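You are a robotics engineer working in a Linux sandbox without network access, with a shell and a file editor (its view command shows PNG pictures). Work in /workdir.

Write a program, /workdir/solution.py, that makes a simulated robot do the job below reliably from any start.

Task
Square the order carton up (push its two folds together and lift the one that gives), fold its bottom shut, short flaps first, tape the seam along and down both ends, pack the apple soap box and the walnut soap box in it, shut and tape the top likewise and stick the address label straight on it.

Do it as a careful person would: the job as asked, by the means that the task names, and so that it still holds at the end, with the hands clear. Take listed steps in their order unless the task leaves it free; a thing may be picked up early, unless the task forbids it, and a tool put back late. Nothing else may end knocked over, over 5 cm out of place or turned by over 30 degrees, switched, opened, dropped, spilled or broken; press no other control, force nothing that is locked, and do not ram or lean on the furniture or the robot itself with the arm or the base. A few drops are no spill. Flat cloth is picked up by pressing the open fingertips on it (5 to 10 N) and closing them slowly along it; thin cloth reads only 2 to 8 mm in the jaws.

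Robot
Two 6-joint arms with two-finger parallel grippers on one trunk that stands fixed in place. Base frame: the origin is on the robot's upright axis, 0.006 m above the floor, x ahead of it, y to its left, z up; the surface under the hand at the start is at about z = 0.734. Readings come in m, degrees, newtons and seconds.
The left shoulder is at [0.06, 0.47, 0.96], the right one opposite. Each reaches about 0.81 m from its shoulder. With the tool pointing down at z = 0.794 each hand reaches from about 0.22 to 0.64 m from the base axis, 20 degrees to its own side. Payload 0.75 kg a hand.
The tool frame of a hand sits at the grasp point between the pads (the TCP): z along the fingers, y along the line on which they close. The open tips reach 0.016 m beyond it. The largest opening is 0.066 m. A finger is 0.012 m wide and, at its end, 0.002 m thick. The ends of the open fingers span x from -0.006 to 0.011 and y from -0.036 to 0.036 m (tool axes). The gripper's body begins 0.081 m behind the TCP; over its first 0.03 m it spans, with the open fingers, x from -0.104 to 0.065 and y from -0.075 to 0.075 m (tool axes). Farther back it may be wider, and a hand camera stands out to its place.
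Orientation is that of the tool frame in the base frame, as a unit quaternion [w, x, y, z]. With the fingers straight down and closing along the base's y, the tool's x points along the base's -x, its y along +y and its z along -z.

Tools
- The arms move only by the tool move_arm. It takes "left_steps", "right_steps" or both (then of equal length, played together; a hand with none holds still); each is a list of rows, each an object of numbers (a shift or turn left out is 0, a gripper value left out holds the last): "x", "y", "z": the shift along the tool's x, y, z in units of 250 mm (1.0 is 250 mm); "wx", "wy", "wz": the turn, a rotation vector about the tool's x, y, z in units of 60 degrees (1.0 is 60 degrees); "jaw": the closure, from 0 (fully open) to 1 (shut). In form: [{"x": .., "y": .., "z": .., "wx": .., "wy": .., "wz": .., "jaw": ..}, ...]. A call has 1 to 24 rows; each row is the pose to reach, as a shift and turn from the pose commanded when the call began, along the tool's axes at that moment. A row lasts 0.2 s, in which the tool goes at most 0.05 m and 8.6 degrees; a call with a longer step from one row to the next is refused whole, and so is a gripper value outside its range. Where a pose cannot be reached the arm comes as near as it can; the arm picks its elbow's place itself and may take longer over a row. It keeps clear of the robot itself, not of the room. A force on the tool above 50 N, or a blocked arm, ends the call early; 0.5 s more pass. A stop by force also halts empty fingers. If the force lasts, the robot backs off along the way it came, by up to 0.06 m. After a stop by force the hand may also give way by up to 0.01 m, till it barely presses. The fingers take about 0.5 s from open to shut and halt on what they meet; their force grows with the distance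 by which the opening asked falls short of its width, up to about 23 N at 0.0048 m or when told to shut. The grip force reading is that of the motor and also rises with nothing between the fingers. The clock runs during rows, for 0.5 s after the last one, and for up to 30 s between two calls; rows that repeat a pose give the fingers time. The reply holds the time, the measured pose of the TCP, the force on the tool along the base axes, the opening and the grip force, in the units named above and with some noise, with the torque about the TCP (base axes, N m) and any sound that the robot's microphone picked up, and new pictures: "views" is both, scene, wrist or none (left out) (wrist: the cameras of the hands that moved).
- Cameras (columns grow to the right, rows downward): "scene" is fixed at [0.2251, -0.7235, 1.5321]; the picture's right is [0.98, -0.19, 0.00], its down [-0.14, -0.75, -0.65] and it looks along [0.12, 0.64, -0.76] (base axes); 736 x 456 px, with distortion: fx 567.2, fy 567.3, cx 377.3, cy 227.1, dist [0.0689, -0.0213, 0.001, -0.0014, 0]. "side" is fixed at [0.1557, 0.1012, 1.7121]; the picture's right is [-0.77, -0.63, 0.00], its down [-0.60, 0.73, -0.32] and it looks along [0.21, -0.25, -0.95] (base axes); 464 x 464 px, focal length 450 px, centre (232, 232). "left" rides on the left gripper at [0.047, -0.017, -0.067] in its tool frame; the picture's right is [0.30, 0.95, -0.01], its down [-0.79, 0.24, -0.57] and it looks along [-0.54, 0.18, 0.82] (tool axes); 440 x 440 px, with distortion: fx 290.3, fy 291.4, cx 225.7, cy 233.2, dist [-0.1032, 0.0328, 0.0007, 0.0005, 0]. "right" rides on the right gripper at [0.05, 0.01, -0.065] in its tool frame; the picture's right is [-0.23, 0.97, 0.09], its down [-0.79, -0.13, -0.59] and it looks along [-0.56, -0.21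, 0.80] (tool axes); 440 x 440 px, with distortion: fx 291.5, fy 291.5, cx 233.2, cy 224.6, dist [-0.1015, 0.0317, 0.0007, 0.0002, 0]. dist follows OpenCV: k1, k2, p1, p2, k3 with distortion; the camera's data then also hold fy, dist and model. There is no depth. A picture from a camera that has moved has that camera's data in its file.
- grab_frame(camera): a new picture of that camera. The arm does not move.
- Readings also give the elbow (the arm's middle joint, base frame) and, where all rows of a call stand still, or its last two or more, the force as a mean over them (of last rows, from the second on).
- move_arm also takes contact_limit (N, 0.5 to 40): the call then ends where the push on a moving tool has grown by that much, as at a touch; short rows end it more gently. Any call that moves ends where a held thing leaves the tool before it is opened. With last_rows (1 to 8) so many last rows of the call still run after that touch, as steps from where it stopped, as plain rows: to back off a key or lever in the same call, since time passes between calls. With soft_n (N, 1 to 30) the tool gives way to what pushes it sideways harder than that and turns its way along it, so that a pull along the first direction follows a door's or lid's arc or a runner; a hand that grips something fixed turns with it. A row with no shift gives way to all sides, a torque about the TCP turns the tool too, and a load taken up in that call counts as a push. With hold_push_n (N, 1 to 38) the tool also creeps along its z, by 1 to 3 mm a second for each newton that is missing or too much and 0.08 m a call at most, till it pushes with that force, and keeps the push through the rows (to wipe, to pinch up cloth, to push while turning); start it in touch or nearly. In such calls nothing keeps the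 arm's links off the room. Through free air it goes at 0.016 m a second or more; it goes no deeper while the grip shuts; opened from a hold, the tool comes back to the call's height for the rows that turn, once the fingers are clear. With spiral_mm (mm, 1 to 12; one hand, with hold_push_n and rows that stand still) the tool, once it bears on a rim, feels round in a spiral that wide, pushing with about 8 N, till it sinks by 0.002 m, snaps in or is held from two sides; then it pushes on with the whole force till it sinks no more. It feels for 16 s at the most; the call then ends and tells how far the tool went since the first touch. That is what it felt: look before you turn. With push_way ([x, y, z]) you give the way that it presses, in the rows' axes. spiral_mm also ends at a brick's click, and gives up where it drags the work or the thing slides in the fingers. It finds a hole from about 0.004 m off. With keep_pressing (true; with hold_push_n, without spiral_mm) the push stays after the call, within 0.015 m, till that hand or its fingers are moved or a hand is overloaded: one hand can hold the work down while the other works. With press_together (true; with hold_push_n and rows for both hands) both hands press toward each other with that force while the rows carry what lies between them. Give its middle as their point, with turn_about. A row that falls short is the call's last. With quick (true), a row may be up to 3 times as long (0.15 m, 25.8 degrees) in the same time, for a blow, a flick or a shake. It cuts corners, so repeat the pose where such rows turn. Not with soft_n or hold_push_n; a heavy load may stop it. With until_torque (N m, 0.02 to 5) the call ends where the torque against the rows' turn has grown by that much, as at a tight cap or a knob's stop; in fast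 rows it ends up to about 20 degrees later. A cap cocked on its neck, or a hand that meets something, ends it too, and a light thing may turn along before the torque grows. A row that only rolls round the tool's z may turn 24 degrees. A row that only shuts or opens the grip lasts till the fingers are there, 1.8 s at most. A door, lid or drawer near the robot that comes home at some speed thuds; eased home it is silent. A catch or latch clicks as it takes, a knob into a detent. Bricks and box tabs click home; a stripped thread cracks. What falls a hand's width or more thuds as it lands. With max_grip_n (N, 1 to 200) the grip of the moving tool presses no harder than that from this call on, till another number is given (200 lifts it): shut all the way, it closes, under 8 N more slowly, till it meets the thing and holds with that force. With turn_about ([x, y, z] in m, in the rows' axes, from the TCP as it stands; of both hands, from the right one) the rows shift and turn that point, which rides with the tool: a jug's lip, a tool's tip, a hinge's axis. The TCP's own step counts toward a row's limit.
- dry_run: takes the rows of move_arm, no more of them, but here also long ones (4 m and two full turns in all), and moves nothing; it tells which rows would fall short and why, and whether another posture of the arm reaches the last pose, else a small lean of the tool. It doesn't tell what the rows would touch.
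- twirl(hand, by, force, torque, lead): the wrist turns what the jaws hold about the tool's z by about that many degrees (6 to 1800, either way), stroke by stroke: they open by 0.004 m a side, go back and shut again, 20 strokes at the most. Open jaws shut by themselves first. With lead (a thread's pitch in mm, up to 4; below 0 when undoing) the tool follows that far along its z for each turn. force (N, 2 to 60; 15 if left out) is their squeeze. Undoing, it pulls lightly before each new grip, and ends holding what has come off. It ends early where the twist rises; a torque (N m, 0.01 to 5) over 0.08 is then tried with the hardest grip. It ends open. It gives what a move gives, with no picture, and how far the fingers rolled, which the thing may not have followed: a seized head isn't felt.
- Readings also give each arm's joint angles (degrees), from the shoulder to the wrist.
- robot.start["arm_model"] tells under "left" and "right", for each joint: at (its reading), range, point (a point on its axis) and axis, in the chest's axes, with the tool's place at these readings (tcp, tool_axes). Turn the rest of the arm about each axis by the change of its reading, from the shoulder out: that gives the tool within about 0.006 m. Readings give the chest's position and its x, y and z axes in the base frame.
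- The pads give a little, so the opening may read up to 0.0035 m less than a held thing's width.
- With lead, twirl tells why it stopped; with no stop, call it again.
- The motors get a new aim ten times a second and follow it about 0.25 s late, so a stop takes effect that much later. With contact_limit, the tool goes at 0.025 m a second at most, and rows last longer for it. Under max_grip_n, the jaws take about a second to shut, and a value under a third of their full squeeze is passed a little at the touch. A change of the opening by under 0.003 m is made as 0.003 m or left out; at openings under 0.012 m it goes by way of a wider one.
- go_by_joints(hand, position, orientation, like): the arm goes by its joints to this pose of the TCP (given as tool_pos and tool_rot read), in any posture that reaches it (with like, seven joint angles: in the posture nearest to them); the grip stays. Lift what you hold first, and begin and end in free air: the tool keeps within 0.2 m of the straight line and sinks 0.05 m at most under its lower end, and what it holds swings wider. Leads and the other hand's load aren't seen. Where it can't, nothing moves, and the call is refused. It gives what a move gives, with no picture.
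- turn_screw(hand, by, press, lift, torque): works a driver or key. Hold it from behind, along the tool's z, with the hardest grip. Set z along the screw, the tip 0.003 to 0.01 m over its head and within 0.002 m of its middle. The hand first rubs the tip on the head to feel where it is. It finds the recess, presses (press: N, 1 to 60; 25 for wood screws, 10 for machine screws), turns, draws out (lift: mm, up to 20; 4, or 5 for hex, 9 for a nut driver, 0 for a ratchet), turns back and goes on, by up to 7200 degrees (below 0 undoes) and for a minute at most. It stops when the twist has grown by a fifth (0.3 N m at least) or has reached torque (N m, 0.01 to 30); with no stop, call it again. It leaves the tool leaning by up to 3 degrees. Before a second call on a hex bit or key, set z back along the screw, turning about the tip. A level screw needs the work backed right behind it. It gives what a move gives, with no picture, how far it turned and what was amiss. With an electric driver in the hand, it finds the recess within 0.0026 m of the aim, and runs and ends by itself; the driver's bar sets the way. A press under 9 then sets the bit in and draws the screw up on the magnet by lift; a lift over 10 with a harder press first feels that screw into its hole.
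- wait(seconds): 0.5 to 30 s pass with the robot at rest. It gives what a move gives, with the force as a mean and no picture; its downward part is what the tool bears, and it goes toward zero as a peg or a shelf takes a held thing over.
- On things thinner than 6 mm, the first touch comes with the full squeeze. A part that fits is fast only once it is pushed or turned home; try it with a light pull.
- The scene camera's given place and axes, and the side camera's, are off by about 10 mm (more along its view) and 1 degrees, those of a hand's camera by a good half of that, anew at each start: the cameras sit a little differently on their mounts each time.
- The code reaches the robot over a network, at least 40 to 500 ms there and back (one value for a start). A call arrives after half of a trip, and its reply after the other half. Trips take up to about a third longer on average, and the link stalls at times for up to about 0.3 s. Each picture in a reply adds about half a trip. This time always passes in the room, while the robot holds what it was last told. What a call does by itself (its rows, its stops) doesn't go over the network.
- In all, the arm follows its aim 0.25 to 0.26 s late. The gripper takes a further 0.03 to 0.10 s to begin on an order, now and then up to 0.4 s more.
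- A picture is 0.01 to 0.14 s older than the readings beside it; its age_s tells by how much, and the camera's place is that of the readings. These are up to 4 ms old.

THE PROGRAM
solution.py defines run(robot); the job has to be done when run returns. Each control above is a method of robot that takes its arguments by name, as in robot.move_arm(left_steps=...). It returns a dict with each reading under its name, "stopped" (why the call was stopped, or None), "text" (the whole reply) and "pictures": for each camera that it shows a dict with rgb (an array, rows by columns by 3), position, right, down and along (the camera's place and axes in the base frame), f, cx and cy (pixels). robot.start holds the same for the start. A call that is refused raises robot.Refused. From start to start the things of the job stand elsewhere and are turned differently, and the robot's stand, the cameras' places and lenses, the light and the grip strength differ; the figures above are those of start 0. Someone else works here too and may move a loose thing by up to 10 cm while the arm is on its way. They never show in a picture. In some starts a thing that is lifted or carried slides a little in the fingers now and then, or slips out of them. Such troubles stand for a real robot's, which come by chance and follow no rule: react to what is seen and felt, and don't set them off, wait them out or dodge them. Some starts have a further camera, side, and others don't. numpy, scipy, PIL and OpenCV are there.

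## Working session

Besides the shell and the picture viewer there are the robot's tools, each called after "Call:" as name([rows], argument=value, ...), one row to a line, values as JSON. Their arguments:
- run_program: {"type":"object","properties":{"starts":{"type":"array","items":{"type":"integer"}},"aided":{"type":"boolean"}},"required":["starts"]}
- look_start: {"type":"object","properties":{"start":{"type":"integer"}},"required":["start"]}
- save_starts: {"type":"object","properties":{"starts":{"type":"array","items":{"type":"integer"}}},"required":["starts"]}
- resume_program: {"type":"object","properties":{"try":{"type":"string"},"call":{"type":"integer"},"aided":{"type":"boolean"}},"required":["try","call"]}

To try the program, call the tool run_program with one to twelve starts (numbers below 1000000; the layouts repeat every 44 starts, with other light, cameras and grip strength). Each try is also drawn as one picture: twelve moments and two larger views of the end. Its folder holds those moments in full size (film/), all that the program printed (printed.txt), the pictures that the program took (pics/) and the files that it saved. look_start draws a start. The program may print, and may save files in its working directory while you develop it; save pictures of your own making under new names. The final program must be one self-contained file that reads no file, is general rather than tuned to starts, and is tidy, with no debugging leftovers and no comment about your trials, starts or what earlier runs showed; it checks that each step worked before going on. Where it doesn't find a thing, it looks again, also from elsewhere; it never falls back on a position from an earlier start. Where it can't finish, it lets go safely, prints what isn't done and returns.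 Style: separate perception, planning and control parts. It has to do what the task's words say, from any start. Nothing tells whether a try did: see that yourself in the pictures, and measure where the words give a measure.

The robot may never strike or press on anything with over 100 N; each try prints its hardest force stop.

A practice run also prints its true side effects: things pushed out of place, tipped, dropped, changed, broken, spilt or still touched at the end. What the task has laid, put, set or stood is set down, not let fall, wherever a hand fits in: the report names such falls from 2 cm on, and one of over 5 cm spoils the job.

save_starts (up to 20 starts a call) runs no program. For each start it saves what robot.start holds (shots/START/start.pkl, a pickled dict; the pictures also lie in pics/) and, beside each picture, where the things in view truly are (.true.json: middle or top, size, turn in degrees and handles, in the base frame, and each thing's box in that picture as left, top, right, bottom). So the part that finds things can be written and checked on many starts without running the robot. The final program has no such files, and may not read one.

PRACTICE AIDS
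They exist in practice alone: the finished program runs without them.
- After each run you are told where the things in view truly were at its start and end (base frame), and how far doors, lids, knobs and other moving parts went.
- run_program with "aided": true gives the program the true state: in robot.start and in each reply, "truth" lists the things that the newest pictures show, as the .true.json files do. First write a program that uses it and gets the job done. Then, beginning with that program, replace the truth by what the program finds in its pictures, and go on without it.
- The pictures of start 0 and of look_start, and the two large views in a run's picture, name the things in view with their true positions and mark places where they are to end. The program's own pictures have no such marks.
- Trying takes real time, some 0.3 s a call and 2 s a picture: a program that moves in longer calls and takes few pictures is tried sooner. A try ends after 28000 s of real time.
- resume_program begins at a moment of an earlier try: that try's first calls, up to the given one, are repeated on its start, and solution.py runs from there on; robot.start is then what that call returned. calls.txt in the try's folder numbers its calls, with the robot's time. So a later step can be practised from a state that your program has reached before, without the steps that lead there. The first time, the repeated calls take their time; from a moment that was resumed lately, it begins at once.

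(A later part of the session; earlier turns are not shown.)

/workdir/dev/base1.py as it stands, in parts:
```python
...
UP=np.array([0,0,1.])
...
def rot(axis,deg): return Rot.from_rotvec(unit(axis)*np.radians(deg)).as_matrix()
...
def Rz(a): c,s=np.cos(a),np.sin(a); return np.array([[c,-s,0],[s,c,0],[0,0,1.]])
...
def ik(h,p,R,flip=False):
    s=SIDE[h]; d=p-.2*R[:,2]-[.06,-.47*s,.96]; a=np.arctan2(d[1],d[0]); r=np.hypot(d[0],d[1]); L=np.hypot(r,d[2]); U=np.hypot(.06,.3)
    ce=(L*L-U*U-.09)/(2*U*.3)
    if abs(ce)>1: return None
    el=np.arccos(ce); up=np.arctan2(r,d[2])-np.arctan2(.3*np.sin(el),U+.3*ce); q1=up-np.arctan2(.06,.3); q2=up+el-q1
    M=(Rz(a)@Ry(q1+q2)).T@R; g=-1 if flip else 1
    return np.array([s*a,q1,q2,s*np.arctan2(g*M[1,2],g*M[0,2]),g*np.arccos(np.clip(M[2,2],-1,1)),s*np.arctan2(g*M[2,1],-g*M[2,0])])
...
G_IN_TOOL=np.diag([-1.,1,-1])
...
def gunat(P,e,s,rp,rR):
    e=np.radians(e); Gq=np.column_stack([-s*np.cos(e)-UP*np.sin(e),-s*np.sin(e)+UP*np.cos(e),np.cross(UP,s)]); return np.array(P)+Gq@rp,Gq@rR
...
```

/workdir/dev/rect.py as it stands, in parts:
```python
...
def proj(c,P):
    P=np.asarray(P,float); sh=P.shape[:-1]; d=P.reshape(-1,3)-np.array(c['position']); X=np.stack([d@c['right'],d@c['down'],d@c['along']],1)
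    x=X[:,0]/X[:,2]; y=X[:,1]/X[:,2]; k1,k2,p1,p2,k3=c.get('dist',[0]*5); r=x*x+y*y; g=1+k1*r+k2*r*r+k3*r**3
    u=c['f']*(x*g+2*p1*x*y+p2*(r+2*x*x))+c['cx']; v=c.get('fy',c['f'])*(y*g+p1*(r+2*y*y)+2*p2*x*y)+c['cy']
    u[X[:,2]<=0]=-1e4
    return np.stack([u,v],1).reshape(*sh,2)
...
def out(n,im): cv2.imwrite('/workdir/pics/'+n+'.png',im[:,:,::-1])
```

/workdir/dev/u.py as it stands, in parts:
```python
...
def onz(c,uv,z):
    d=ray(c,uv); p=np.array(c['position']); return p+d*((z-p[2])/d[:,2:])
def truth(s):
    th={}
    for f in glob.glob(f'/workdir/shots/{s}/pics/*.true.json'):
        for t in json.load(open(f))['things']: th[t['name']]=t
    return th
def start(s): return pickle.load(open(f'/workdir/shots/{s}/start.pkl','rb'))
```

```bash
cd /workdir && cat dev/mock.py; cat dev/u.py; cat dev/rect.py; cat dev/mont.py; cat dev/m.sh; diff solution.py dev/base1.py
```

```text
# mock.py RUN [logindex]: kinematic dry run of solution.py from the state in a run's log.pkl
import sys,glob,pickle,os,io,contextlib,numpy as np
B={}; exec(open('/workdir/dev/base1.py').read(),B); Rot=B['Rot']
log=pickle.load(open(glob.glob(f'/workdir/runs/{sys.argv[1]}*/log.pkl')[0],'rb')); n=int(sys.argv[2]) if len(sys.argv)>2 else len(log)-1
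st=glob.glob(f'/workdir/runs/{sys.argv[1]}*')[0].split('_')[-1]; other=[e for f in sorted(glob.glob(f'/workdir/runs/*_{st}/log.pkl'))[::-1] for e in pickle.load(open(f,'rb'))[::-1]]
class M:
    class Refused(Exception): pass
    def __init__(s):
        s.T=list({t['name']:t for e in other+log[:n+1] for t in e['truth'] or []}.values()); s.d=dict(log[n]['read'],truth=s.T,text='',pictures={},stopped=None); s.start=dict(s.d)
    def set(s,h,p,R,like=None):
        q0=np.radians(np.delete(like if like is not None else s.d[h+'_joint angles'],2)); qs=[B['ik'](h,p,R,f) for f in(0,1)]
        assert qs[0] is not None,('unreachable',h,p)
        qs=[q for q in qs if ((q>B['LIM'][:,0])&(q<B['LIM'][:,1])).all()]; assert qs,('limits',h,p,np.degrees(B['ik'](h,p,R)))
        q=min(qs,key=lambda q:abs(q-q0).sum())
        s.d.update({h+'_tool_pos':list(p),h+'_tool_rot':B['R2q'](R),h+'_joint angles':list(np.insert(np.degrees(q),2,0))})
    def move_arm(s,**k):
        for h in('left','right'):
            p,R=np.array(s.d[h+'_tool_pos']),B['q2R'](s.d[h+'_tool_rot'])
            for r in k.get(h+'_steps',[]): s.set(h,p+R@[r[a]*.25 for a in 'xyz'],R@Rot.from_rotvec([np.radians(r['w'+a]*60) for a in 'xyz']).as_matrix())
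        g=[t for t in s.T if 'gun' in t['name']]; p,R=np.array(s.d['right_tool_pos']),B['q2R'](s.d['right_tool_rot'])
        if g and k.get('right_steps',[{}])[0].get('jaw')==1 and np.linalg.norm(p-g[0]['centre'])<.08 and not hasattr(s,'rel'):
            A=(B['rot']([0,1,0],-35)@B['G_IN_TOOL']).T; s.rel=-A@[-.192,.044,.008],A; s.start['right_finger_gap']=.022
        return dict(s.d)
    def go_by_joints(s,hand,position,orientation,like=None):
        s.set(hand,np.array(position),B['q2R'](orientation),like); sys.stderr.write(f'J {hand} {np.round(s.d[hand+"_joint angles"])}\n'); return dict(s.d)
    def wait(s,**k): return dict(s.d)
    def grab_frame(s,camera):
        if .018<s.start['right_finger_gap']<.026:
            g=[t for t in s.T if 'gun' in t['name']][0]; p,R=np.array(s.d['right_tool_pos']),B['q2R'](s.d['right_tool_rot'])
            if not hasattr(s,'rel'): P,G=B['gunpose'](g,R@B['G_IN_TOOL']); s.rel=R.T@(P-p),R.T@G
            G=R@s.rel[1]; o=p+R@s.rel[0]-G@[.141,-.05,0]
            g.update(centre=list(o),handles=[list(o+G@[-.094,-.0175,0])],yaw=np.degrees(np.arctan2(G[1,0],G[0,0])),tilt=np.degrees(np.arccos(G[2,2])))
        return dict(truth=s.T,pictures={camera:log[n]['pic']})
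S={}; exec(compile(open('/workdir/solution.py').read(),'/workdir/solution.py','exec'),S); os.chdir('/tmp')
o=io.StringIO()
try:
    with contextlib.redirect_stdout(o): S["run"](M())
finally: print("\n".join(l for l in o.getvalue().split("\n") if l.startswith(("jmove","M:"))))
print('mock ok')
import numpy as np, cv2, json, pickle, glob
np.set_printoptions(precision=4, suppress=True, linewidth=200)
def K(c): return np.array([[c['f'],0,c['cx']],[0,c.get('fy',c['f']),c['cy']],[0,0,1.]])
def ray(c,uv):
    n=cv2.undistortPoints(np.array(uv,float).reshape(-1,1,2),K(c),np.array(c.get('dist',[0]*5),float)).reshape(-1,2)
    return n[:,:1]*np.array(c['right'])+n[:,1:]*np.array(c['down'])+np.array(c['along'])
def onz(c,uv,z):
    d=ray(c,uv); p=np.array(c['position']); return p+d*((z-p[2])/d[:,2:])
def truth(s):
    th={}
    for f in glob.glob(f'/workdir/shots/{s}/pics/*.true.json'):
        for t in json.load(open(f))['things']: th[t['name']]=t
    return th
def start(s): return pickle.load(open(f'/workdir/shots/{s}/start.pkl','rb'))
import sys; sys.path.insert(0,'/workdir/dev')
from u import *
def load(f):
    c=json.load(open(f[:-4]+'.json')); c['rgb']=cv2.imread(f)[:,:,::-1]; return c
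def proj(c,P):
    P=np.asarray(P,float); sh=P.shape[:-1]; d=P.reshape(-1,3)-np.array(c['position']); X=np.stack([d@c['right'],d@c['down'],d@c['along']],1)
    x=X[:,0]/X[:,2]; y=X[:,1]/X[:,2]; k1,k2,p1,p2,k3=c.get('dist',[0]*5); r=x*x+y*y; g=1+k1*r+k2*r*r+k3*r**3
    u=c['f']*(x*g+2*p1*x*y+p2*(r+2*x*x))+c['cx']; v=c.get('fy',c['f'])*(y*g+p1*(r+2*y*y)+2*p2*x*y)+c['cy']
    u[X[:,2]<=0]=-1e4
    return np.stack([u,v],1).reshape(*sh,2)
def rect(c,o,ex,ey,xr,yr,res):
    xs=np.arange(xr[0],xr[1],res); ys=np.arange(yr[1],yr[0],-res)
    P=np.array(o)+xs[None,:,None]*np.array(ex)+ys[:,None,None]*np.array(ey); uv=proj(c,P).astype(np.float32)
    im=cv2.remap(np.ascontiguousarray(c['rgb']),uv[...,0],uv[...,1],cv2.INTER_CUBIC)
    for x in np.arange(np.ceil(xr[0]/.02),xr[1]/.02)*.02:
        i=int(round((x-xr[0])/res)); im[::4,min(i,im.shape[1]-1)]=(0,255,255); cv2.putText(im,'%d'%round(x*1e3),(i+1,10),0,.35,(255,255,255))
    for y in np.arange(np.ceil(yr[0]/.02),yr[1]/.02)*.02:
        i=int(round((yr[1]-y)/res)); im[min(i,im.shape[0]-1),::4]=(0,255,255); cv2.putText(im,'%d'%round(y*1e3),(0,i-1),0,.35,(255,255,255))
    return im
def out(n,im): cv2.imwrite('/workdir/pics/'+n+'.png',im[:,:,::-1])
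import sys,glob
from PIL import Image, ImageDraw
# mont.py out cols scale files...
out,cols,sc=sys.argv[1],int(sys.argv[2]),float(sys.argv[3]); fs=sys.argv[4:]
ims=[]
for f in fs:
    crop=None
    if '@' in f: f,c=f.split('@'); crop=tuple(map(int,c.split(',')))
    im=Image.open(f).convert('RGB')
    if crop: im=im.crop(crop)
    im=im.resize((int(im.width*sc),int(im.height*sc)),Image.LANCZOS); ImageDraw.Draw(im).text((3,3),'/'.join(f.split('/')[-3::2]),fill=(0,255,255)); ims.append(im)
w=max(i.width for i in ims);h=max(i.height for i in ims)
W=Image.new('RGB',(w*min(cols,len(ims)),h*((len(ims)+cols-1)//cols)))
for k,i in enumerate(ims): W.paste(i,(w*(k%cols),h*(k//cols)))
W.save('/workdir/pics/'+out+'.png')
#!/bin/bash
# m.sh cam cols scale [first n]: montage of the last run's pictures
R=${RUN:-$(ls -d runs/* | tail -1)}
ls $R/pics/*.png | grep -E "$1" | grep -v /000_ | tail -n +${4:-1} | head -${5:-100} | sed "s/\$/$CROP/" | xargs python3 dev/mont.py m $2 $3
198,201d197
< def run(robot):
<     c=Ctl(robot); zt=.737; c.show=['order carton']; c.look('left','right','scene')
<     go=taper(c)
<     go(-.105,.03,100,step=.003,y=.005); go(-.085,.025,100,step=.002,y=.005); go(-.06,.008,100,step=.002,y=.005); go(-.02,.006,100,step=.003,y=.005)
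```

View /workdir/start0/pics/000_scene.png

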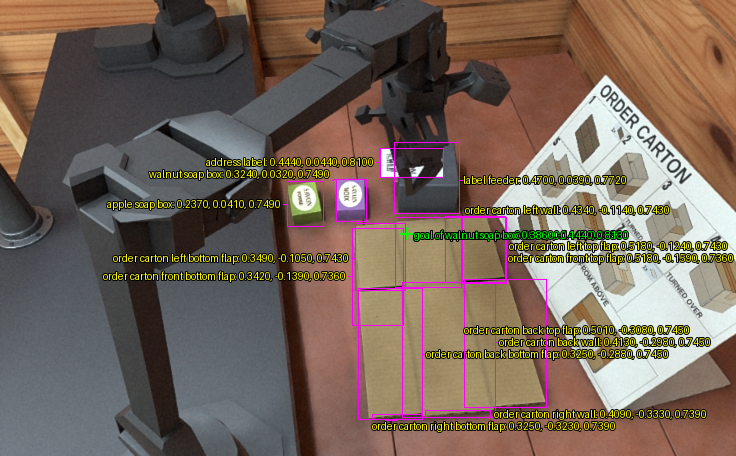

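```bash
cd /workdir && for r in 036 037 038 039 040; do echo == $r; diff runs/${r}_start3/solution.py dev/base1.py | grep '^<' | sed -n '/def run/,$p'; done; cat runs/040_start3/printed.txt | cut -c1-260 | tail -40; ls runs/040_start3 runs/040_start3/pics | head -60
```

```text
== 036
< def run(robot):
<     c=Ctl(robot); zt=.737; c.show=[]; c.look('left','right','scene')
<     o,s,t=boxframe(c); E=dict(left=1,right=-1)
<     def at(h,ins,z,l=4): return tip(o+s*E[h]*(.112-ins)+UP*z,frame(-s*E[h]*np.tan(np.radians(l))-UP,s))
<     c.move(**{h:at(h,.04,.04,14) for h in E},jaw=dict(left=1,right=1),quiet=True)
<     for ins,z in((.04,-.033),(.026,-.033),(.014,-.033)):
<         c.move(**{h:at(h,ins,z) for h in E},step=.01); c.look('left','right','scene'); c.angles(ins)
<     robot.wait(seconds=3)
<     c.move(**{h:[at(h,.04,-.03,6),at(h,.04,.02,14),at(h,.03,.11,27)] for h in E},step=.01,quiet=True); c.look('left','right','scene'); c.angles('rest')
<     c.move(left=[([.28,.02,1.05],None),([.42,.0,1.05],lean('left',[.42,0,0],45,[1,0,0]))],right=[([.36,-.3,1.07],None),([.26,-.25,1.07],frame(-UP,[1,.4,0]))],quiet=True)
<     if min(c.T[n+' bottom flap']['now'] for n in E)>84:
<         padfold(c,dict(left='back bottom flap',right='front bottom flap'),(25,50,70,90),side=dict(left=45),sg=dict(left=-1,right=1),shift=s*.03,jaw=.5,r=.05,lam=(25,38))
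== 037
< def run(robot):
<     c=Ctl(robot); zt=.737; c.show=[]; c.look('left','right','scene')
<     o,s,t=boxframe(c)
<     c.move(left=[([.28,.04,1.08],None),([.40,.03,1.08],lean('left',[.42,0,0],45,[1,0,0]))],right=[([.36,-.3,1.08],None),([.26,-.25,1.08],frame(-UP,[1,.4,0]))],quiet=True)
<     padfold(c,dict(left='back bottom flap',right='front bottom flap'),(45,88),side=dict(left=38,right=-15),sg=dict(left=-1,right=1),shift=dict(left=s*.05+UP*.008,right=-s*.04),jaw=0,r=.055,lam=(20,25),leave=False)
<     robot.wait(seconds=4); o,s,t=boxframe(c)
<     R=frame(-s*.75-UP,t); P=o+s*.05
<     c.move(left=[tip(P+UP*.004,R),tip(P-UP*.008,R)],jaw=dict(left=.3),turn=4,step=.004)
<     c.move(right=(c.cmd['right'][0]+UP*.1-s*.04,None),step=.02,quiet=True); c.look('left','right','scene'); c.angles('held')
<     D=frame(-UP,[0,1,0]); c.move(right=([.38,-.5,1.04],D),quiet=True); c.look('right','scene')
<     c.move(right=[(p+UP*.08,R)],quiet=True); c.move(right=(p,R),step=.02,quiet=True); c.grip('right',1,quiet=True)
<     c.move(right=(p+UP*.12+u*.03,R),step=.01,quiet=True); c.move(right=(p+UP*.32-u*.1,R),step=.02); c.look('right','scene'); rp,rR=inhand(c)
<     def gun(P,e):
<         e=np.radians(e); Gq=np.column_stack([-s*np.cos(e)-UP*np.sin(e),-s*np.sin(e)+UP*np.cos(e),-t]); return np.array(P)+Gq@rp,Gq@rR
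<     c.move(right=gun(o-s*.19-UP*.02,95)); c.look('left','right','scene'); inhand(c); c.angles()
== 038
< def run(robot):
<     c=Ctl(robot); zt=.737; c.show=[]; c.look('left','right','scene')
<     o,s,t=boxframe(c)
<     c.move(left=[([.28,.04,1.08],None),([.40,.03,1.08],lean('left',[.42,0,0],45,[1,0,0]))],right=[([.36,-.3,1.08],None),([.26,-.25,1.08],frame(-UP,[1,.4,0]))],quiet=True)
<     padfold(c,dict(left='back bottom flap',right='front bottom flap'),(25,50,85),F=5,side=dict(left=38,right=-15),sg=dict(left=-1,right=1),shift=dict(left=s*.05+UP*.014,right=-s*.04+UP*.003),jaw=0,r=.055,lam=(20,25),leave=False)
<     robot.wait(seconds=4); o,s,t=boxframe(c)
<     R=frame(-s*.75-UP,t); P=o+s*.05
<     c.move(left=[tip(P+UP*.004,R),tip(P-UP*.008,R)],jaw=dict(left=.3),turn=4,step=.004)
<     c.move(right=(c.cmd['right'][0]+UP*.1-s*.04,None),step=.02,quiet=True); c.look('left','right','scene'); c.angles('held')
<     if min(c.T[n+' bottom flap']['now'] for n in('front','back'))<80: return
<     D=frame(-UP,[0,1,0]); c.move(right=([.38,-.5,1.04],D),quiet=True); c.look('right','scene')
<     c.move(right=[(p+UP*.08,R)],quiet=True); c.move(right=(p,R),step=.02,quiet=True); c.grip('right',1,quiet=True)
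<     c.move(right=(p+UP*.12+u*.03,R),step=.01,quiet=True); c.move(right=(p+UP*.32-u*.1,R),step=.02); c.look('right','scene'); rp,rR=inhand(c)
<     def gun(P,e):
<         e=np.radians(e); Gq=np.column_stack([-s*np.cos(e)-UP*np.sin(e),-s*np.sin(e)+UP*np.cos(e),-t]); return np.array(P)+Gq@rp,Gq@rR
<     c.move(right=gun(o-s*.19-UP*.02,95)); c.look('left','right','scene'); inhand(c); c.angles()
== 039
< def run(robot):
<     c=Ctl(robot); zt=.737; c.show=['order carton']; c.look('left','right','scene')
<     o,s,t=boxframe(c); c.T.setdefault('red tape gun',dict(centre=[.504,-.495,.766],yaw=11))
<     rp,rR=getgun(c)
<     def go(a,z,e,look=True,**k):
<         c.move(right=gunat(o+s*a+UP*z,e,s,rp,rR),**k)
<     rp,rR=go(-.19,-.02,95); rp,rR=go(-.14,-.055,100,step=.01)
<     go(-.115,-.055,100,step=.003); go(-.105,-.055,100,step=.003); go(-.105,-.02,100,step=.003); go(-.105,.005,100,step=.003)
== 040
< def run(robot):
<     c=Ctl(robot); zt=.737; c.show=['order carton']; c.look('left','right','scene')
<     go=taper(c)
<     go(-.105,.03,100,step=.003,y=.005); go(-.085,.025,100,step=.002,y=.005); go(-.06,.008,100,step=.002,y=.005); go(-.02,.006,100,step=.003,y=.005)
  G  roller [ 0.41  -0.243  0.89 ] elev 95 w [-0.87 -0.49  0.06] tcp in gun [-193.   12.   -7.] rot [-4. -1. -1.] 
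TEXT heard: rip, rip
 r at [ 0.447 -0.258  1.111] err [  5.  -6. -21.] [-3.5  1.  -1. ] F [2.8, -1.2, -7.0] gap 0.0217 t 326.8  [('heard', 'rip, rip')]
  G  roller [ 0.411 -0.232  0.925] elev 98 w [-0.83 -0.55  0.04] tcp in gun [-191.   14.   -8.] rot [-1. -1. -0.] 
  >>  Kbf=90.3 Kw=92.4 fbf=87.3 lbf=91.9 lw=87.6 rbf=90.3 rw=87.6 ('order carton', [0.284, -0.17, 0.864], -58.0, 91)
   roller in box [-117.   -3.   11.]
 r at [ 0.434 -0.236  1.116] err [  3.  -1. -11.] [-0.2  1.7 -0.4] F [3.9, 0.5, -2.0] gap 0.0217 t 329.9  
  G  roller [ 0.398 -0.201  0.931] elev 101 w [-0.84 -0.54  0.02] tcp in gun [-191.   14.   -7.] rot [-3. -1. -1.] 
  >>  Kbf=90.3 Kw=92.5 fbf=87.8 lbf=91.9 lw=87.5 rbf=90.3 rw=87.5 ('order carton', [0.284, -0.17, 0.864], -58.0, 91)
   roller in box [-84.   2.  17.]
Traceback (most recent call last):
  File "solution.py", line 201, in run
    go(-.105,.03,100,step=.003,y=.005); go(-.085,.025,100,step=.002,y=.005); go(-.06,.008,100,step=.002,y=.005); go(-.02,.006,100,step=.003,y=.005)
                                                                             ~~^^^^^^^^^^^^^^^^^^^^^^^^^^^^^^^^
  File "solution.py", line 194, in go
    c.move(right=gunat(o+s*a+UP*z+t*y,e,s,rp,rR),**k)
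    ~~~~~~^^^^^^^^^^^^^^^^^^^^^^^^^^^^^^^^^^^^^^^^^^^
  File "solution.py", line 56, in move
    if (q<LIM[:,0]).any() or (q>LIM[:,1]).any(): raise RuntimeError(f'{h} joint limit at {k}/{N} {p} {np.degrees(q)}')
                                                 ^^^^^^^^^^^^^^^^^^^^^^^^^^^^^^^^^^^^^^^^^^^^^^^^^^^^^^^^^^^^^^^^^^^^^
RuntimeError: right joint limit at 10/16 [ 0.4221 -0.2209  1.1149] [ 33.485  -15.2784 134.8956 175.3242  29.108   15.02  ]
runs/040_start3:
calls.txt
cmd.txt
film
film.png
log.pkl
pics
printed.txt
solution.py

runs/040_start3/pics:
313_left.json
313_left.png
314_right.json
314_right.png
315_scene.json
315_scene.png
317_left.json
317_left.png
318_right.json
318_right.png
319_scene.json
319_scene.png
321_left.json
321_left.png
322_right.json
322_right.png
323_scene.json
323_scene.png
```

```bash
cd /workdir && cat > /tmp/a.py <<'E'
exec(open('/workdir/dev/base1.py').read())
o=np.array([.349,-.129,.914]); 
for az in (122,):
  s=Rz(np.radians(az))[:,0]
  for rev in (0,1):
   for piv,rp in((0,[-.191,.03,-.008]),(30,[-.192,.04,.005])):
    rR=rot([0,1,0],-piv)@G_IN_TOOL@(Rz(np.pi) if rev else np.eye(3))
    print('az',az,'rev',rev,'piv',piv)
    for a,z,e in((-.17,-.05,85),(-.125,-.06,85),(-.125,.015,85),(0,.012,65),(.112,.012,50),(.125,-.06,35)):
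        p,R=gunat(o+s*a+UP*z,e,s,np.array(rp),rR)
        print('  ',a,z,e,p.round(2),np.degrees(ik('right',p,R)).round(),np.degrees(ik('right',p,R,1))[3:].round())
E
python3 /tmp/a.py; tail -12 runs/039_start3/calls.txt | cut -c1-200; grep -n "" runs/039_start3/printed.txt | cut -c1-220 | head -30
```

```text
az 122 rev 0 piv 0
   -0.17 -0.05 85 [ 0.45 -0.28  1.06] [ 21.  -7. 141. 164.  45.   7.] [ -16.  -45. -173.]
   -0.125 -0.06 85 [ 0.43 -0.24  1.05] [ 31.  -6. 143. 179.  47.  -4.] [ -1. -47. 176.]
   -0.125 0.015 85 [ 0.43 -0.24  1.12] [ 31. -17. 135. 179.  28.  -4.] [ -1. -28. 176.]
   0 0.012 65 [ 0.33 -0.08  1.11] [  71.   -3.  124. -122.   48.  -72.] [ 58. -48. 108.]
   0.112 0.012 50 [0.24 0.05 1.09] [  88.   18.   98. -107.   60.  -99.] [ 73. -60.  81.]
   0.125 -0.06 35 [0.22 0.1  0.99] [  92.   36.   91. -109.   66. -104.] [ 71. -66.  76.]
az 122 rev 0 piv 30
   -0.17 -0.05 85 [ 0.45 -0.3   1.06] [ 21. -17. 127.  37.  12. 133.] [-143.  -12.  -47.]
   -0.125 -0.06 85 [ 0.42 -0.26  1.05] [  31.  -17.  130.  -14.    7. -170.] [166.  -7.  10.]
   -0.125 0.015 85 [ 0.42 -0.26  1.12] [ 31. -21. 118.  -5.  23. 180.] [175. -23.  -0.]
   0 0.012 65 [ 0.32 -0.09  1.12] [  74.   -4.  105.  -64.   55. -124.] [116. -55.  56.]
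   0.112 0.012 50 [0.24 0.04 1.1 ] [  91.   24.   73.  -68.   77. -132.] [112. -77.  48.]
   0.125 -0.06 35 [0.21 0.09 1.  ] [  95.   43.   63.  -74.   84. -134.] [106. -84.  46.]
az 122 rev 1 piv 0
   -0.17 -0.05 85 [ 0.45 -0.28  1.06] [  21.   -7.  141.  164.   45. -173.] [-16. -45.   7.]
   -0.125 -0.06 85 [ 0.43 -0.24  1.05] [ 31.  -6. 143. 179.  47. 176.] [ -1. -47.  -4.]
   -0.125 0.015 85 [ 0.43 -0.24  1.12] [ 31. -17. 135. 179.  28. 176.] [ -1. -28.  -4.]
   0 0.012 65 [ 0.33 -0.08  1.11] [  71.   -3.  124. -122.   48.  108.] [ 58. -48. -72.]
   0.112 0.012 50 [0.24 0.05 1.09] [  88.   18.   98. -107.   60.   81.] [ 73. -60. -99.]
   0.125 -0.06 35 [0.22 0.1  0.99] [  92.   36.   91. -109.   66.   76.] [  71.  -66. -104.]
az 122 rev 1 piv 30
   -0.17 -0.05 85 [ 0.45 -0.3   1.06] [ 21. -17. 127.  37.  12. -47.] [-143.  -12.  133.]
   -0.125 -0.06 85 [ 0.42 -0.26  1.05] [ 31. -17. 130. -14.   7.  10.] [ 166.   -7. -170.]
   -0.125 0.015 85 [ 0.42 -0.26  1.12] [ 31. -21. 118.  -5.  23.  -0.] [175. -23. 180.]
   0 0.012 65 [ 0.32 -0.09  1.12] [ 74.  -4. 105. -64.  55.  56.] [ 116.  -55. -124.]
   0.112 0.012 50 [0.24 0.04 1.1 ] [ 91.  24.  73. -68.  77.  48.] [ 112.  -77. -132.]
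   0.125 -0.06 35 [0.21 0.09 1.  ] [ 95.  43.  63. -74.  84.  46.] [ 106.  -84. -134.]
251 317.5 s move_arm
252 317.6 s grab_frame
253 317.8 s grab_frame
254 317.9 s grab_frame
255 320.9 s move_arm
256 321.0 s grab_frame
257 321.1 s grab_frame
258 321.2 s grab_frame
259 323.6 s move_arm
260 323.7 s grab_frame
261 323.9 s grab_frame
262 324.0 s grab_frame
1: r at [ 0.361 -0.541  1.068] err [  1.  -0. -16.] [ 0.4  2.7 -0.1] F [1.2, 0.4, -7.9] gap 0.0217 t 305.3  
2:  G  roller [ 0.558 -0.523  1.069] elev 11 w [ 0.01 -0.03  1.  ] tcp in gun [-196.   30.   -4.] rot [-1.  2. -3.] 
3: r at [ 0.481 -0.329  1.071] err [  1.   1. -16.] [-0.5  2.3  0.5] F [6.8, 0.4, -8.3] gap 0.0217 t 310.5  
4:  G  roller [ 0.458 -0.301  0.885] elev 98 w [-0.84 -0.54 -0.03] tcp in gun [-188.   10.  -11.] rot [-0. -2. -1.] 
5:  >>  Kbf=90.3 Ktf=14.5 Kw=92.4 fbf=87.4 lbf=91.9 lw=87.6 rbf=90.3 rw=87.6 ('order carton', [0.285, -0.17, 0.865], -58.0, 91)
6:   roller in box [-201.    0.  -29.]
7: r at [ 0.458 -0.282  1.035] err [ 1. -2. -7.] [-0.5  1.2 -0.2] F [-0.1, -0.2, -1.5] gap 0.0217 t 313.1  
8:  G  roller [ 0.422 -0.253  0.851] elev 100 w [-0.86 -0.51  0.04] tcp in gun [-190.   10.   -9.] rot [-2. -1. -1.] 
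9:  >>  Kbf=90.3 Ktf=14.4 Kw=92.4 fbf=87.4 lbf=91.9 lw=87.6 rbf=90.3 rw=87.6 ('order carton', [0.285, -0.17, 0.865], -58.0, 91)
10:   roller in box [-141.   -5.  -63.]
11: r at [ 0.447 -0.267  1.032] err [  4.  -7. -12.] [-2.2  1.  -0.9] F [4.5, 0.0, -3.1] gap 0.0217 t 315.8  
12:  G  roller [ 0.414 -0.242  0.845] elev 98 w [-0.87 -0.49  0.04] tcp in gun [-191.   10.   -8.] rot [-3. -1. -1.] 
13:  >>  Kbf=90.3 Ktf=14.4 Kw=92.4 fbf=87.4 lbf=91.9 lw=87.6 rbf=90.3 rw=87.6 ('order carton', [0.285, -0.17, 0.865], -58.0, 91)
14:   roller in box [-127.   -5.  -69.]
15: r at [ 0.444 -0.262  1.031] err [  7. -10. -13.] [-3.4  0.1 -1.3] F [7.3, -0.7, -6.6] gap 0.0217 t 317.5  
16:  G  roller [ 0.415 -0.24   0.842] elev 97 w [-0.87 -0.48  0.04] tcp in gun [-192.   10.   -7.] rot [-4. -1. -1.] 
17:  >>  Kbf=90.3 Ktf=13.9 Kw=92.4 fbf=87.3 lbf=91.9 lw=87.6 rbf=90.3 rw=87.6 ('order carton', [0.284, -0.17, 0.864], -58.0, 91)
18:   roller in box [-126.   -5.  -72.]
19: r at [ 0.441 -0.262  1.055] err [  4. -10. -24.] [-5.2  0.7 -1.1] F [2.0, -3.2, -11.1] gap 0.0217 t 320.9  
20:  G  roller [ 0.411 -0.244  0.865] elev 96 w [-0.88 -0.47  0.06] tcp in gun [-193.   11.   -7.] rot [-4. -1. -1.] 
21:  >>  Kbf=90.3 Ktf=13.9 Kw=92.4 fbf=87.3 lbf=91.9 lw=87.6 rbf=90.3 rw=87.6 ('order carton', [0.284, -0.17, 0.864], -58.0, 91)
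22:   roller in box [-127.  -10.  -49.]
23: r at [ 0.441 -0.261  1.079] err [  4.  -9. -25.] [-5.7  0.4 -0.7] F [2.6, -2.8, -10.6] gap 0.0217 t 323.6  
24:  G  roller [ 0.41  -0.243  0.89 ] elev 95 w [-0.87 -0.49  0.06] tcp in gun [-193.   13.   -7.] rot [-4. -1. -1.] 
25:  >>  Kbf=90.3 Ktf=13.9 Kw=92.4 fbf=87.3 lbf=91.9 lw=87.6 rbf=90.3 rw=87.6 ('order carton', [0.284, -0.17, 0.864], -58.0, 91)
26:   roller in box [-126.  -10.  -24.]
```

```bash
cd /workdir && python3 dev/mont.py m 3 1 runs/040_start3/pics/32[123]*.png
```

```text
(no output)
```

View /workdir/pics/m.png

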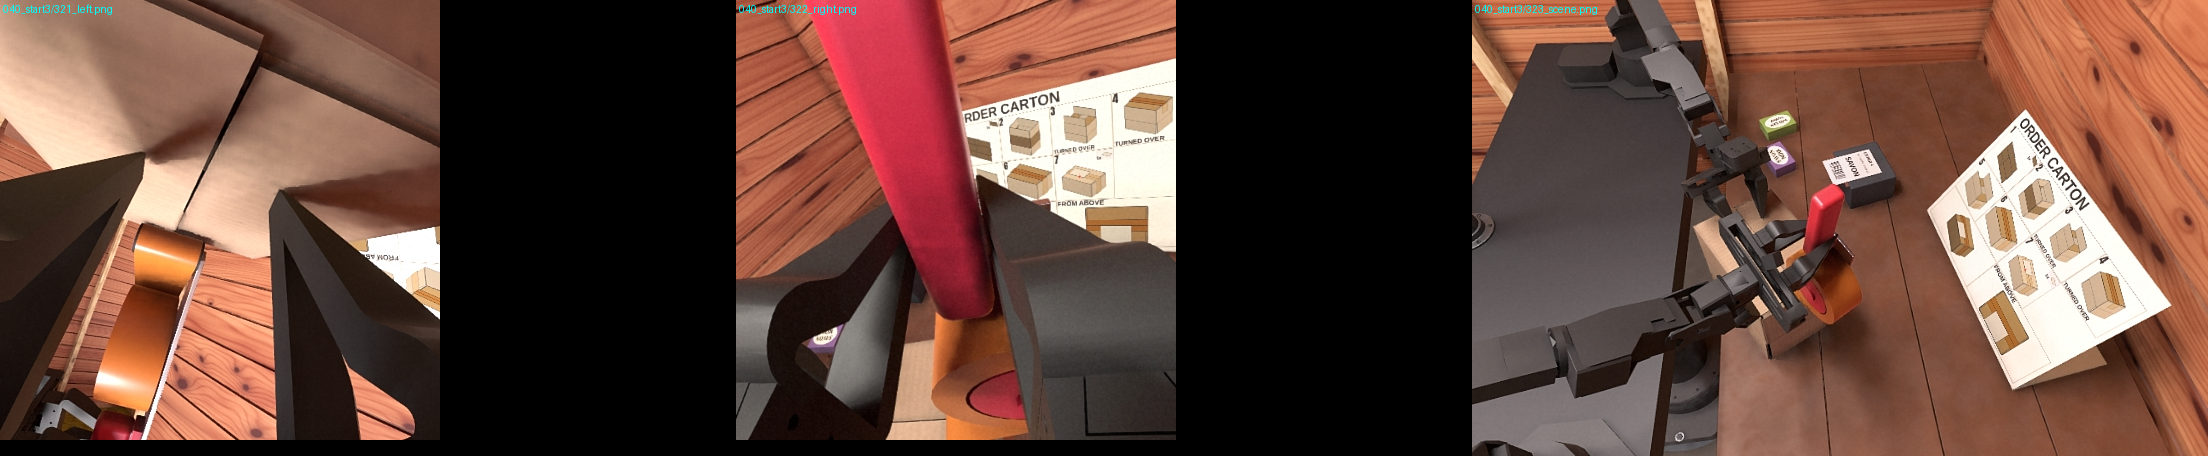

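```bash
cd /workdir
cat > /tmp/a.py <<'E'
import sys; sys.path.insert(0,'/workdir/dev')
from rect import *
st=start(0); print(st.keys()); print(json.dumps(st['arm_model']['right'])[:1500])
c=st['pictures']['scene']; print({k:v for k,v in c.items() if k!='rgb'})
print(onz(c,[(20,228),(52,228),(58,32),(262,22),(305,450)],.83))
print(onz(c,[(265,88),(540,75),(489,251),(632,445),(736,335)],.734))
print(truth(0).keys())
for s in range(0,40,3):
    st=start(s); print(s,list(st['pictures']),st['pictures']['scene']['position'],st['pictures']['scene']['rgb'].shape,st['pictures'].get('side',{}).get('position'),st['left_tool_pos'],st['right_tool_pos'],st['chest position'])
E
python3 /tmp/a.py; python3 dev/mont.py m 3 .9 shots/{3,7,12,18,25,33}/pics/000_scene.png
```

```text
dict_keys(['stopped', 'text', 'clock', 'left_tool_pos', 'left_tool_rot', 'left_wrist_force', 'left_ft_torque', 'left_finger_gap', 'left_gripper_force', 'left_joint angles', 'left_elbow', 'right_tool_pos', 'right_tool_rot', 'right_wrist_force', 'right_ft_torque', 'right_finger_gap', 'right_gripper_force', 'right_joint angles', 'right_elbow', 'chest position', 'chest axes', 'pictures', 'arm_model'])
{"at": [41.83, 11.89, 0.0, 80.74, 0.11, 88.34, 41.52], "range": [[-175.0, 175.0], [-104.0, 70.0], [0.0, 0.0], [2.0, 178.0], [-175.0, 175.0], [-105.0, 126.0], [-175.0, 175.0]], "point": [[0.06, -0.47, -0.048], [0.06, -0.47, 0.0], [0.06, -0.47, 0.0], [0.1495, -0.3899, 0.2813], [0.2984, -0.2567, 0.2721], [0.3728, -0.19, 0.2675], [0.3713, -0.1911, 0.1628]], "axis": [[0.0, 0.0, 1.0], [-0.6669, 0.7451, 0.0], [0.0, 0.0, 0.0], [-0.6669, 0.7451, 0.0], [0.7443, 0.6662, -0.0459], [-0.6669, 0.7452, 0.0019], [-0.0139, -0.0099, -0.9999]], "slides": [false, false, false, false, false, false, false], "tcp": [0.3701, -0.192, 0.0678],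 "tool_axes": [[-0.9999, -0.0045, 0.0132], [-0.0046, 0.9999, -0.0098], [-0.0132, -0.0099, -0.9999]]}
{'position': array([ 0.2251, -0.7235,  1.5321]), 'right': array([ 0.9818, -0.19  ,  0.    ]), 'down': array([-0.1444, -0.746 , -0.6501]), 'along': array([ 0.1235,  0.6382, -0.7599]), 'f': 567.2, 'cx': 377.3, 'cy': 227.1, 'fy': 567.3, 'dist': array([ 0.0689, -0.0213,  0.001 , -0.0014,  0.    ]), 'model': 'radial', 'age_s': 0.129}
[[-0.2177 -0.0275  0.83  ]
 [-0.1696 -0.0369  0.83  ]
 [-0.2497  0.5634  0.83  ]
 [ 0.1958  0.5326  0.83  ]
 [ 0.1863 -0.4651  0.83  ]]
[[ 0.1796  0.4141  0.734 ]
 [ 0.8251  0.3405  0.734 ]
 [ 0.5398 -0.1461  0.734 ]
 [ 0.6238 -0.5059  0.734 ]
 [ 0.8631 -0.3769  0.734 ]]
dict_keys(['order carton', 'apple soap box', 'order carton inside', 'walnut soap box', 'address label', 'label feeder', 'order carton front bottom flap', 'order carton left bottom flap', 'order carton back bottom flap', 'order carton left wall', 'order carton back wall', 'order carton right bottom flap', 'order carton right wall', 'order carton left top flap', 'order carton front top flap', 'order carton back top flap'])
0 ['scene', 'right', 'left', 'side'] [ 0.2251 -0.7235  1.5321] (456, 736, 3) [0.1557 0.1012 1.7121] [0.3384, 0.0978, 0.9813] [0.3702, -0.1918, 1.0277] [0.0001, -0.0001, 0.9601]
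3 ['scene', 'right', 'left', 'side'] [ 0.425  -0.5857  1.5897] (456, 736, 3) [0.5111 0.221  1.7956] [0.3681, 0.1962, 1.0202] [0.3452, -0.0693, 0.9934] [-0.0001, 0.0, 0.96]
6 ['scene', 'right', 'left', 'side'] [ 0.1017 -0.7606  1.4495] (456, 736, 3) [-0.1433 -0.1862  2.0467] [0.3175, 0.1547, 1.0689] [0.3246, -0.1381, 1.0498] [-0.0001, 0.0002, 0.9599]
9 ['scene', 'right', 'left', 'side'] [ 0.3091 -0.7562  1.4804] (456, 736, 3) [0.1389 0.0603 1.763 ] [0.3211, 0.1467, 1.0295] [0.3134, -0.1631, 1.0763] [0.0001, 0.0001, 0.9598]
12 ['scene', 'right', 'left', 'side'] [-0.3747 -1.0197  2.1538] (456, 736, 3) [ 0.0555 -0.1737  1.7646] [0.2849, 0.0419, 1.0527] [0.4118, -0.2863, 0.9641] [0.0001, -0.0002, 0.9599]
15 ['scene', 'right', 'left', 'side'] [ 0.2228 -0.8538  1.3831] (456, 736, 3) [0.237  0.1356 1.7562] [0.3328, 0.1183, 1.0396] [0.3538, -0.2208, 1.0686] [-0.0001, -0.0, 0.9601]
18 ['scene', 'right', 'left', 'side'] [-0.018   0.3682  1.5719] (456, 736, 3) [-0.0622 -0.0032  2.0741] [0.3278, 0.1311, 0.9974] [0.3163, -0.1564, 1.0778] [0.0001, -0.0001, 0.9601]
21 ['scene', 'right', 'left', 'side'] [0.7877 0.3434 1.5399] (456, 736, 3) [0.1191 0.0928 1.752 ] [0.3272, 0.1328, 1.0478] [0.3944, -0.2571, 1.0331] [0.0001, 0.0, 0.9599]
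24 ['scene', 'right', 'left', 'side'] [ 0.1384 -0.8263  1.3654] (456, 736, 3) [ 0.0854 -0.1077  1.7774] [0.3247, 0.1389, 1.0218] [0.3758, -0.1797, 0.9907] [0.0001, 0.0001, 0.9598]
27 ['scene', 'right', 'left', 'side'] [-0.061   0.3755  1.5101] (456, 736, 3) [ 0.0648 -0.0518  2.0884] [0.372, 0.1883, 0.9753] [0.3793, -0.1718, 0.9829] [0.0002, -0.0001, 0.96]
30 ['scene', 'right', 'left', 'side'] [ 0.3768 -0.7617  1.4674] (456, 736, 3) [ 0.2911 -0.006   1.7206] [0.3417, 0.0866, 0.996] [0.4289, -0.2629, 0.9698] [0.0, -0.0, 0.9598]
33 ['scene', 'right', 'left', 'side'] [ 0.1862 -0.7363  1.5796] (456, 736, 3) [0.2234 0.0017 1.8192] [0.318, 0.153, 1.0582] [0.3217, -0.1444, 1.0313] [-0.0, -0.0001, 0.9601]
36 ['scene', 'right', 'left', 'side'] [-0.1033  0.4211  1.4125] (456, 736, 3) [ 0.224  -0.2155  1.7501] [0.4196, 0.2639, 0.9754] [0.2769, -0.0791, 1.0562] [-0.0001, 0.0, 0.9602]
39 ['scene', 'right', 'left', 'side'] [ 0.2112 -0.6063  1.6188] (456, 736, 3) [0.2484 0.1615 1.755 ] [0.3412, 0.0888, 1.0189] [0.2669, -0.1103, 1.0754] [0.0, -0.0001, 0.9599]
```

View /workdir/pics/m.png

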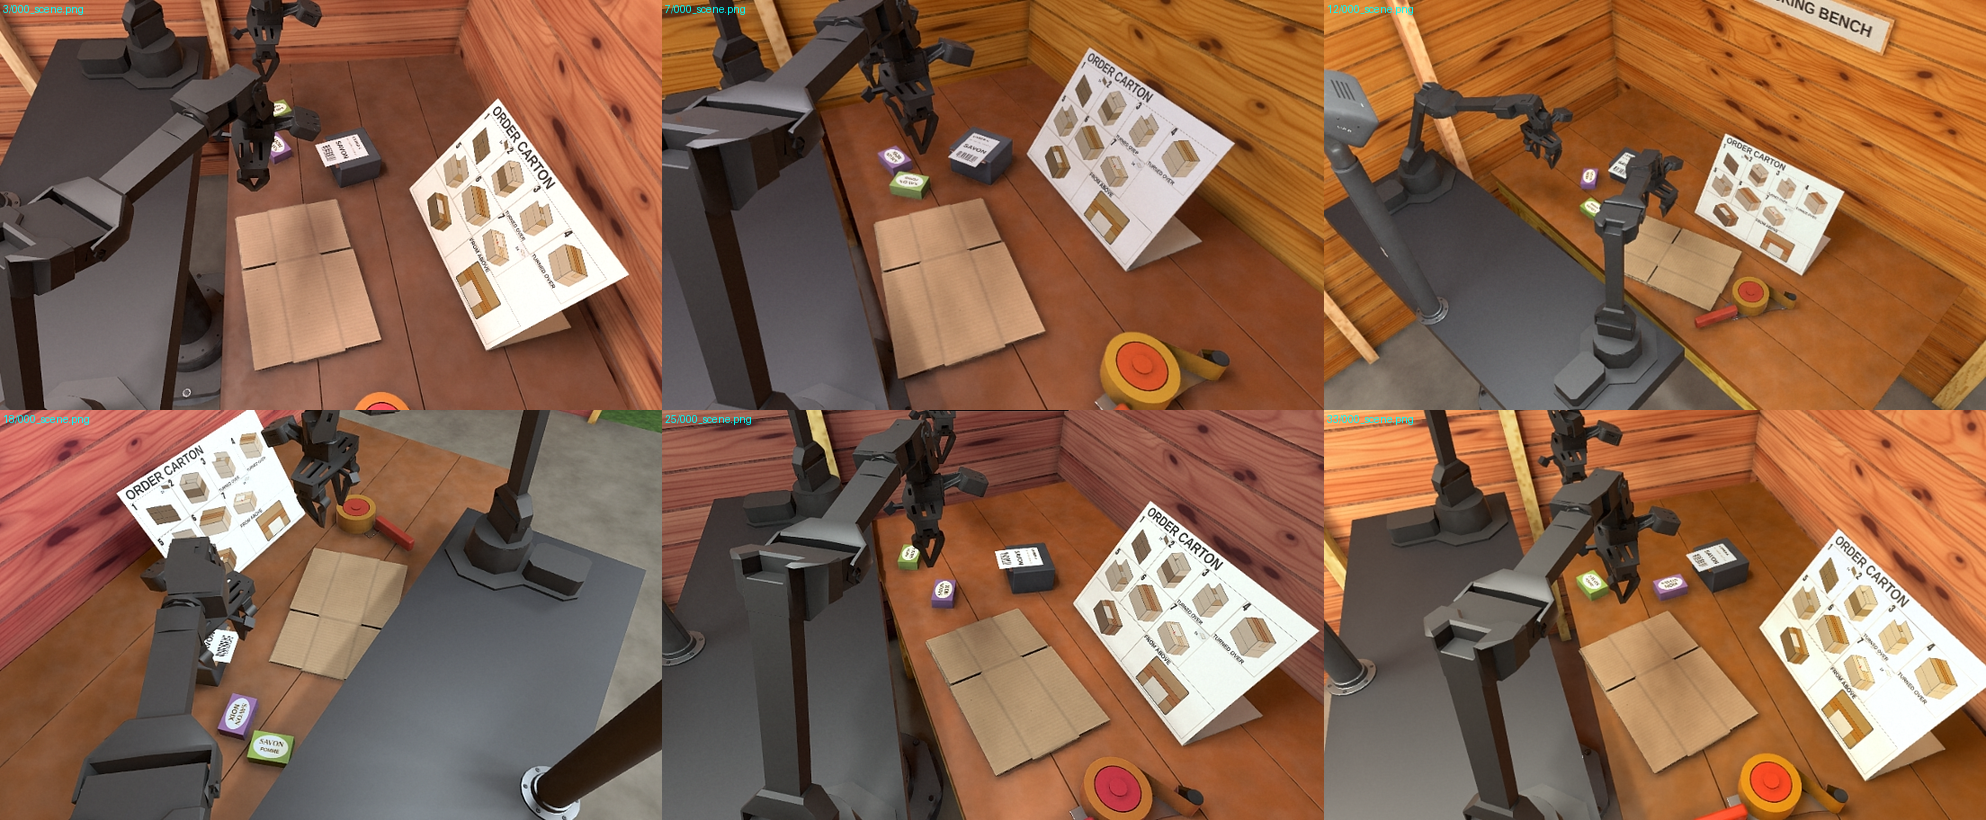

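```bash
cd /workdir && cat > dev/top.py <<'E'
import sys; sys.path.insert(0,'/workdir/dev')
from rect import *
ims=[]; res=.0045
for s in range(40):
    T=truth(s); c=start(s)['pictures']['scene']; z=T['order carton']['centre'][2]
    xs=np.arange(.95,0.05,-res); ys=np.arange(.6,-.8,-res); P=np.stack(np.broadcast_arrays(xs[:,None],ys[None],z),-1); uv=proj(c,P).astype(np.float32)
    im=cv2.remap(np.ascontiguousarray(c['rgb']),uv[...,0],uv[...,1],cv2.INTER_AREA)
    px=lambda p:(int((.6-p[1])/res),int((.95-p[0])/res))
    cv2.rectangle(im,px((.195,.57)),px((0,-.57)),(0,255,255),1)
    cv2.circle(im,px((.06,.47)),int(.68/res),(255,255,0),1)
    def box(n,xr,yr,col):
        if n not in T: return
        t=T[n]; a=np.radians(t['yaw']); R=np.array([[np.cos(a),-np.sin(a)],[np.sin(a),np.cos(a)]])
        cv2.polylines(im,[np.array([px(t['centre'][:2]+R@[x,y]) for x,y in((xr[0],yr[0]),(xr[1],yr[0]),(xr[1],yr[1]),(xr[0],yr[1]))])],True,col)
    box('order carton',(-.11,.26),(-.125,.125),(255,255,255)); box('red tape gun',(-.153,.153),(-.062,.062),(255,0,0)); box('label feeder',(-.06,.06),(-.06,.06),(0,0,255))
    for n in('apple','walnut'): box(n+' soap box',(-.04,.04),(-.027,.027),(0,255,0))
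    cv2.putText(im,str(s),(2,16),0,.6,(255,255,255),2); ims.append(im)
out('m',np.vstack([np.hstack(ims[i:i+5]) for i in range(0,40,5)]))
E
python3 dev/top.py
```

```text
Traceback (most recent call last):
  File "/workdir/dev/top.py", line 5, in <module>
    T=truth(s); c=start(s)['pictures']['scene']; z=T['order carton']['centre'][2]
                                                   ~^^^^^^^^^^^^^^^^
KeyError: 'order carton'
```

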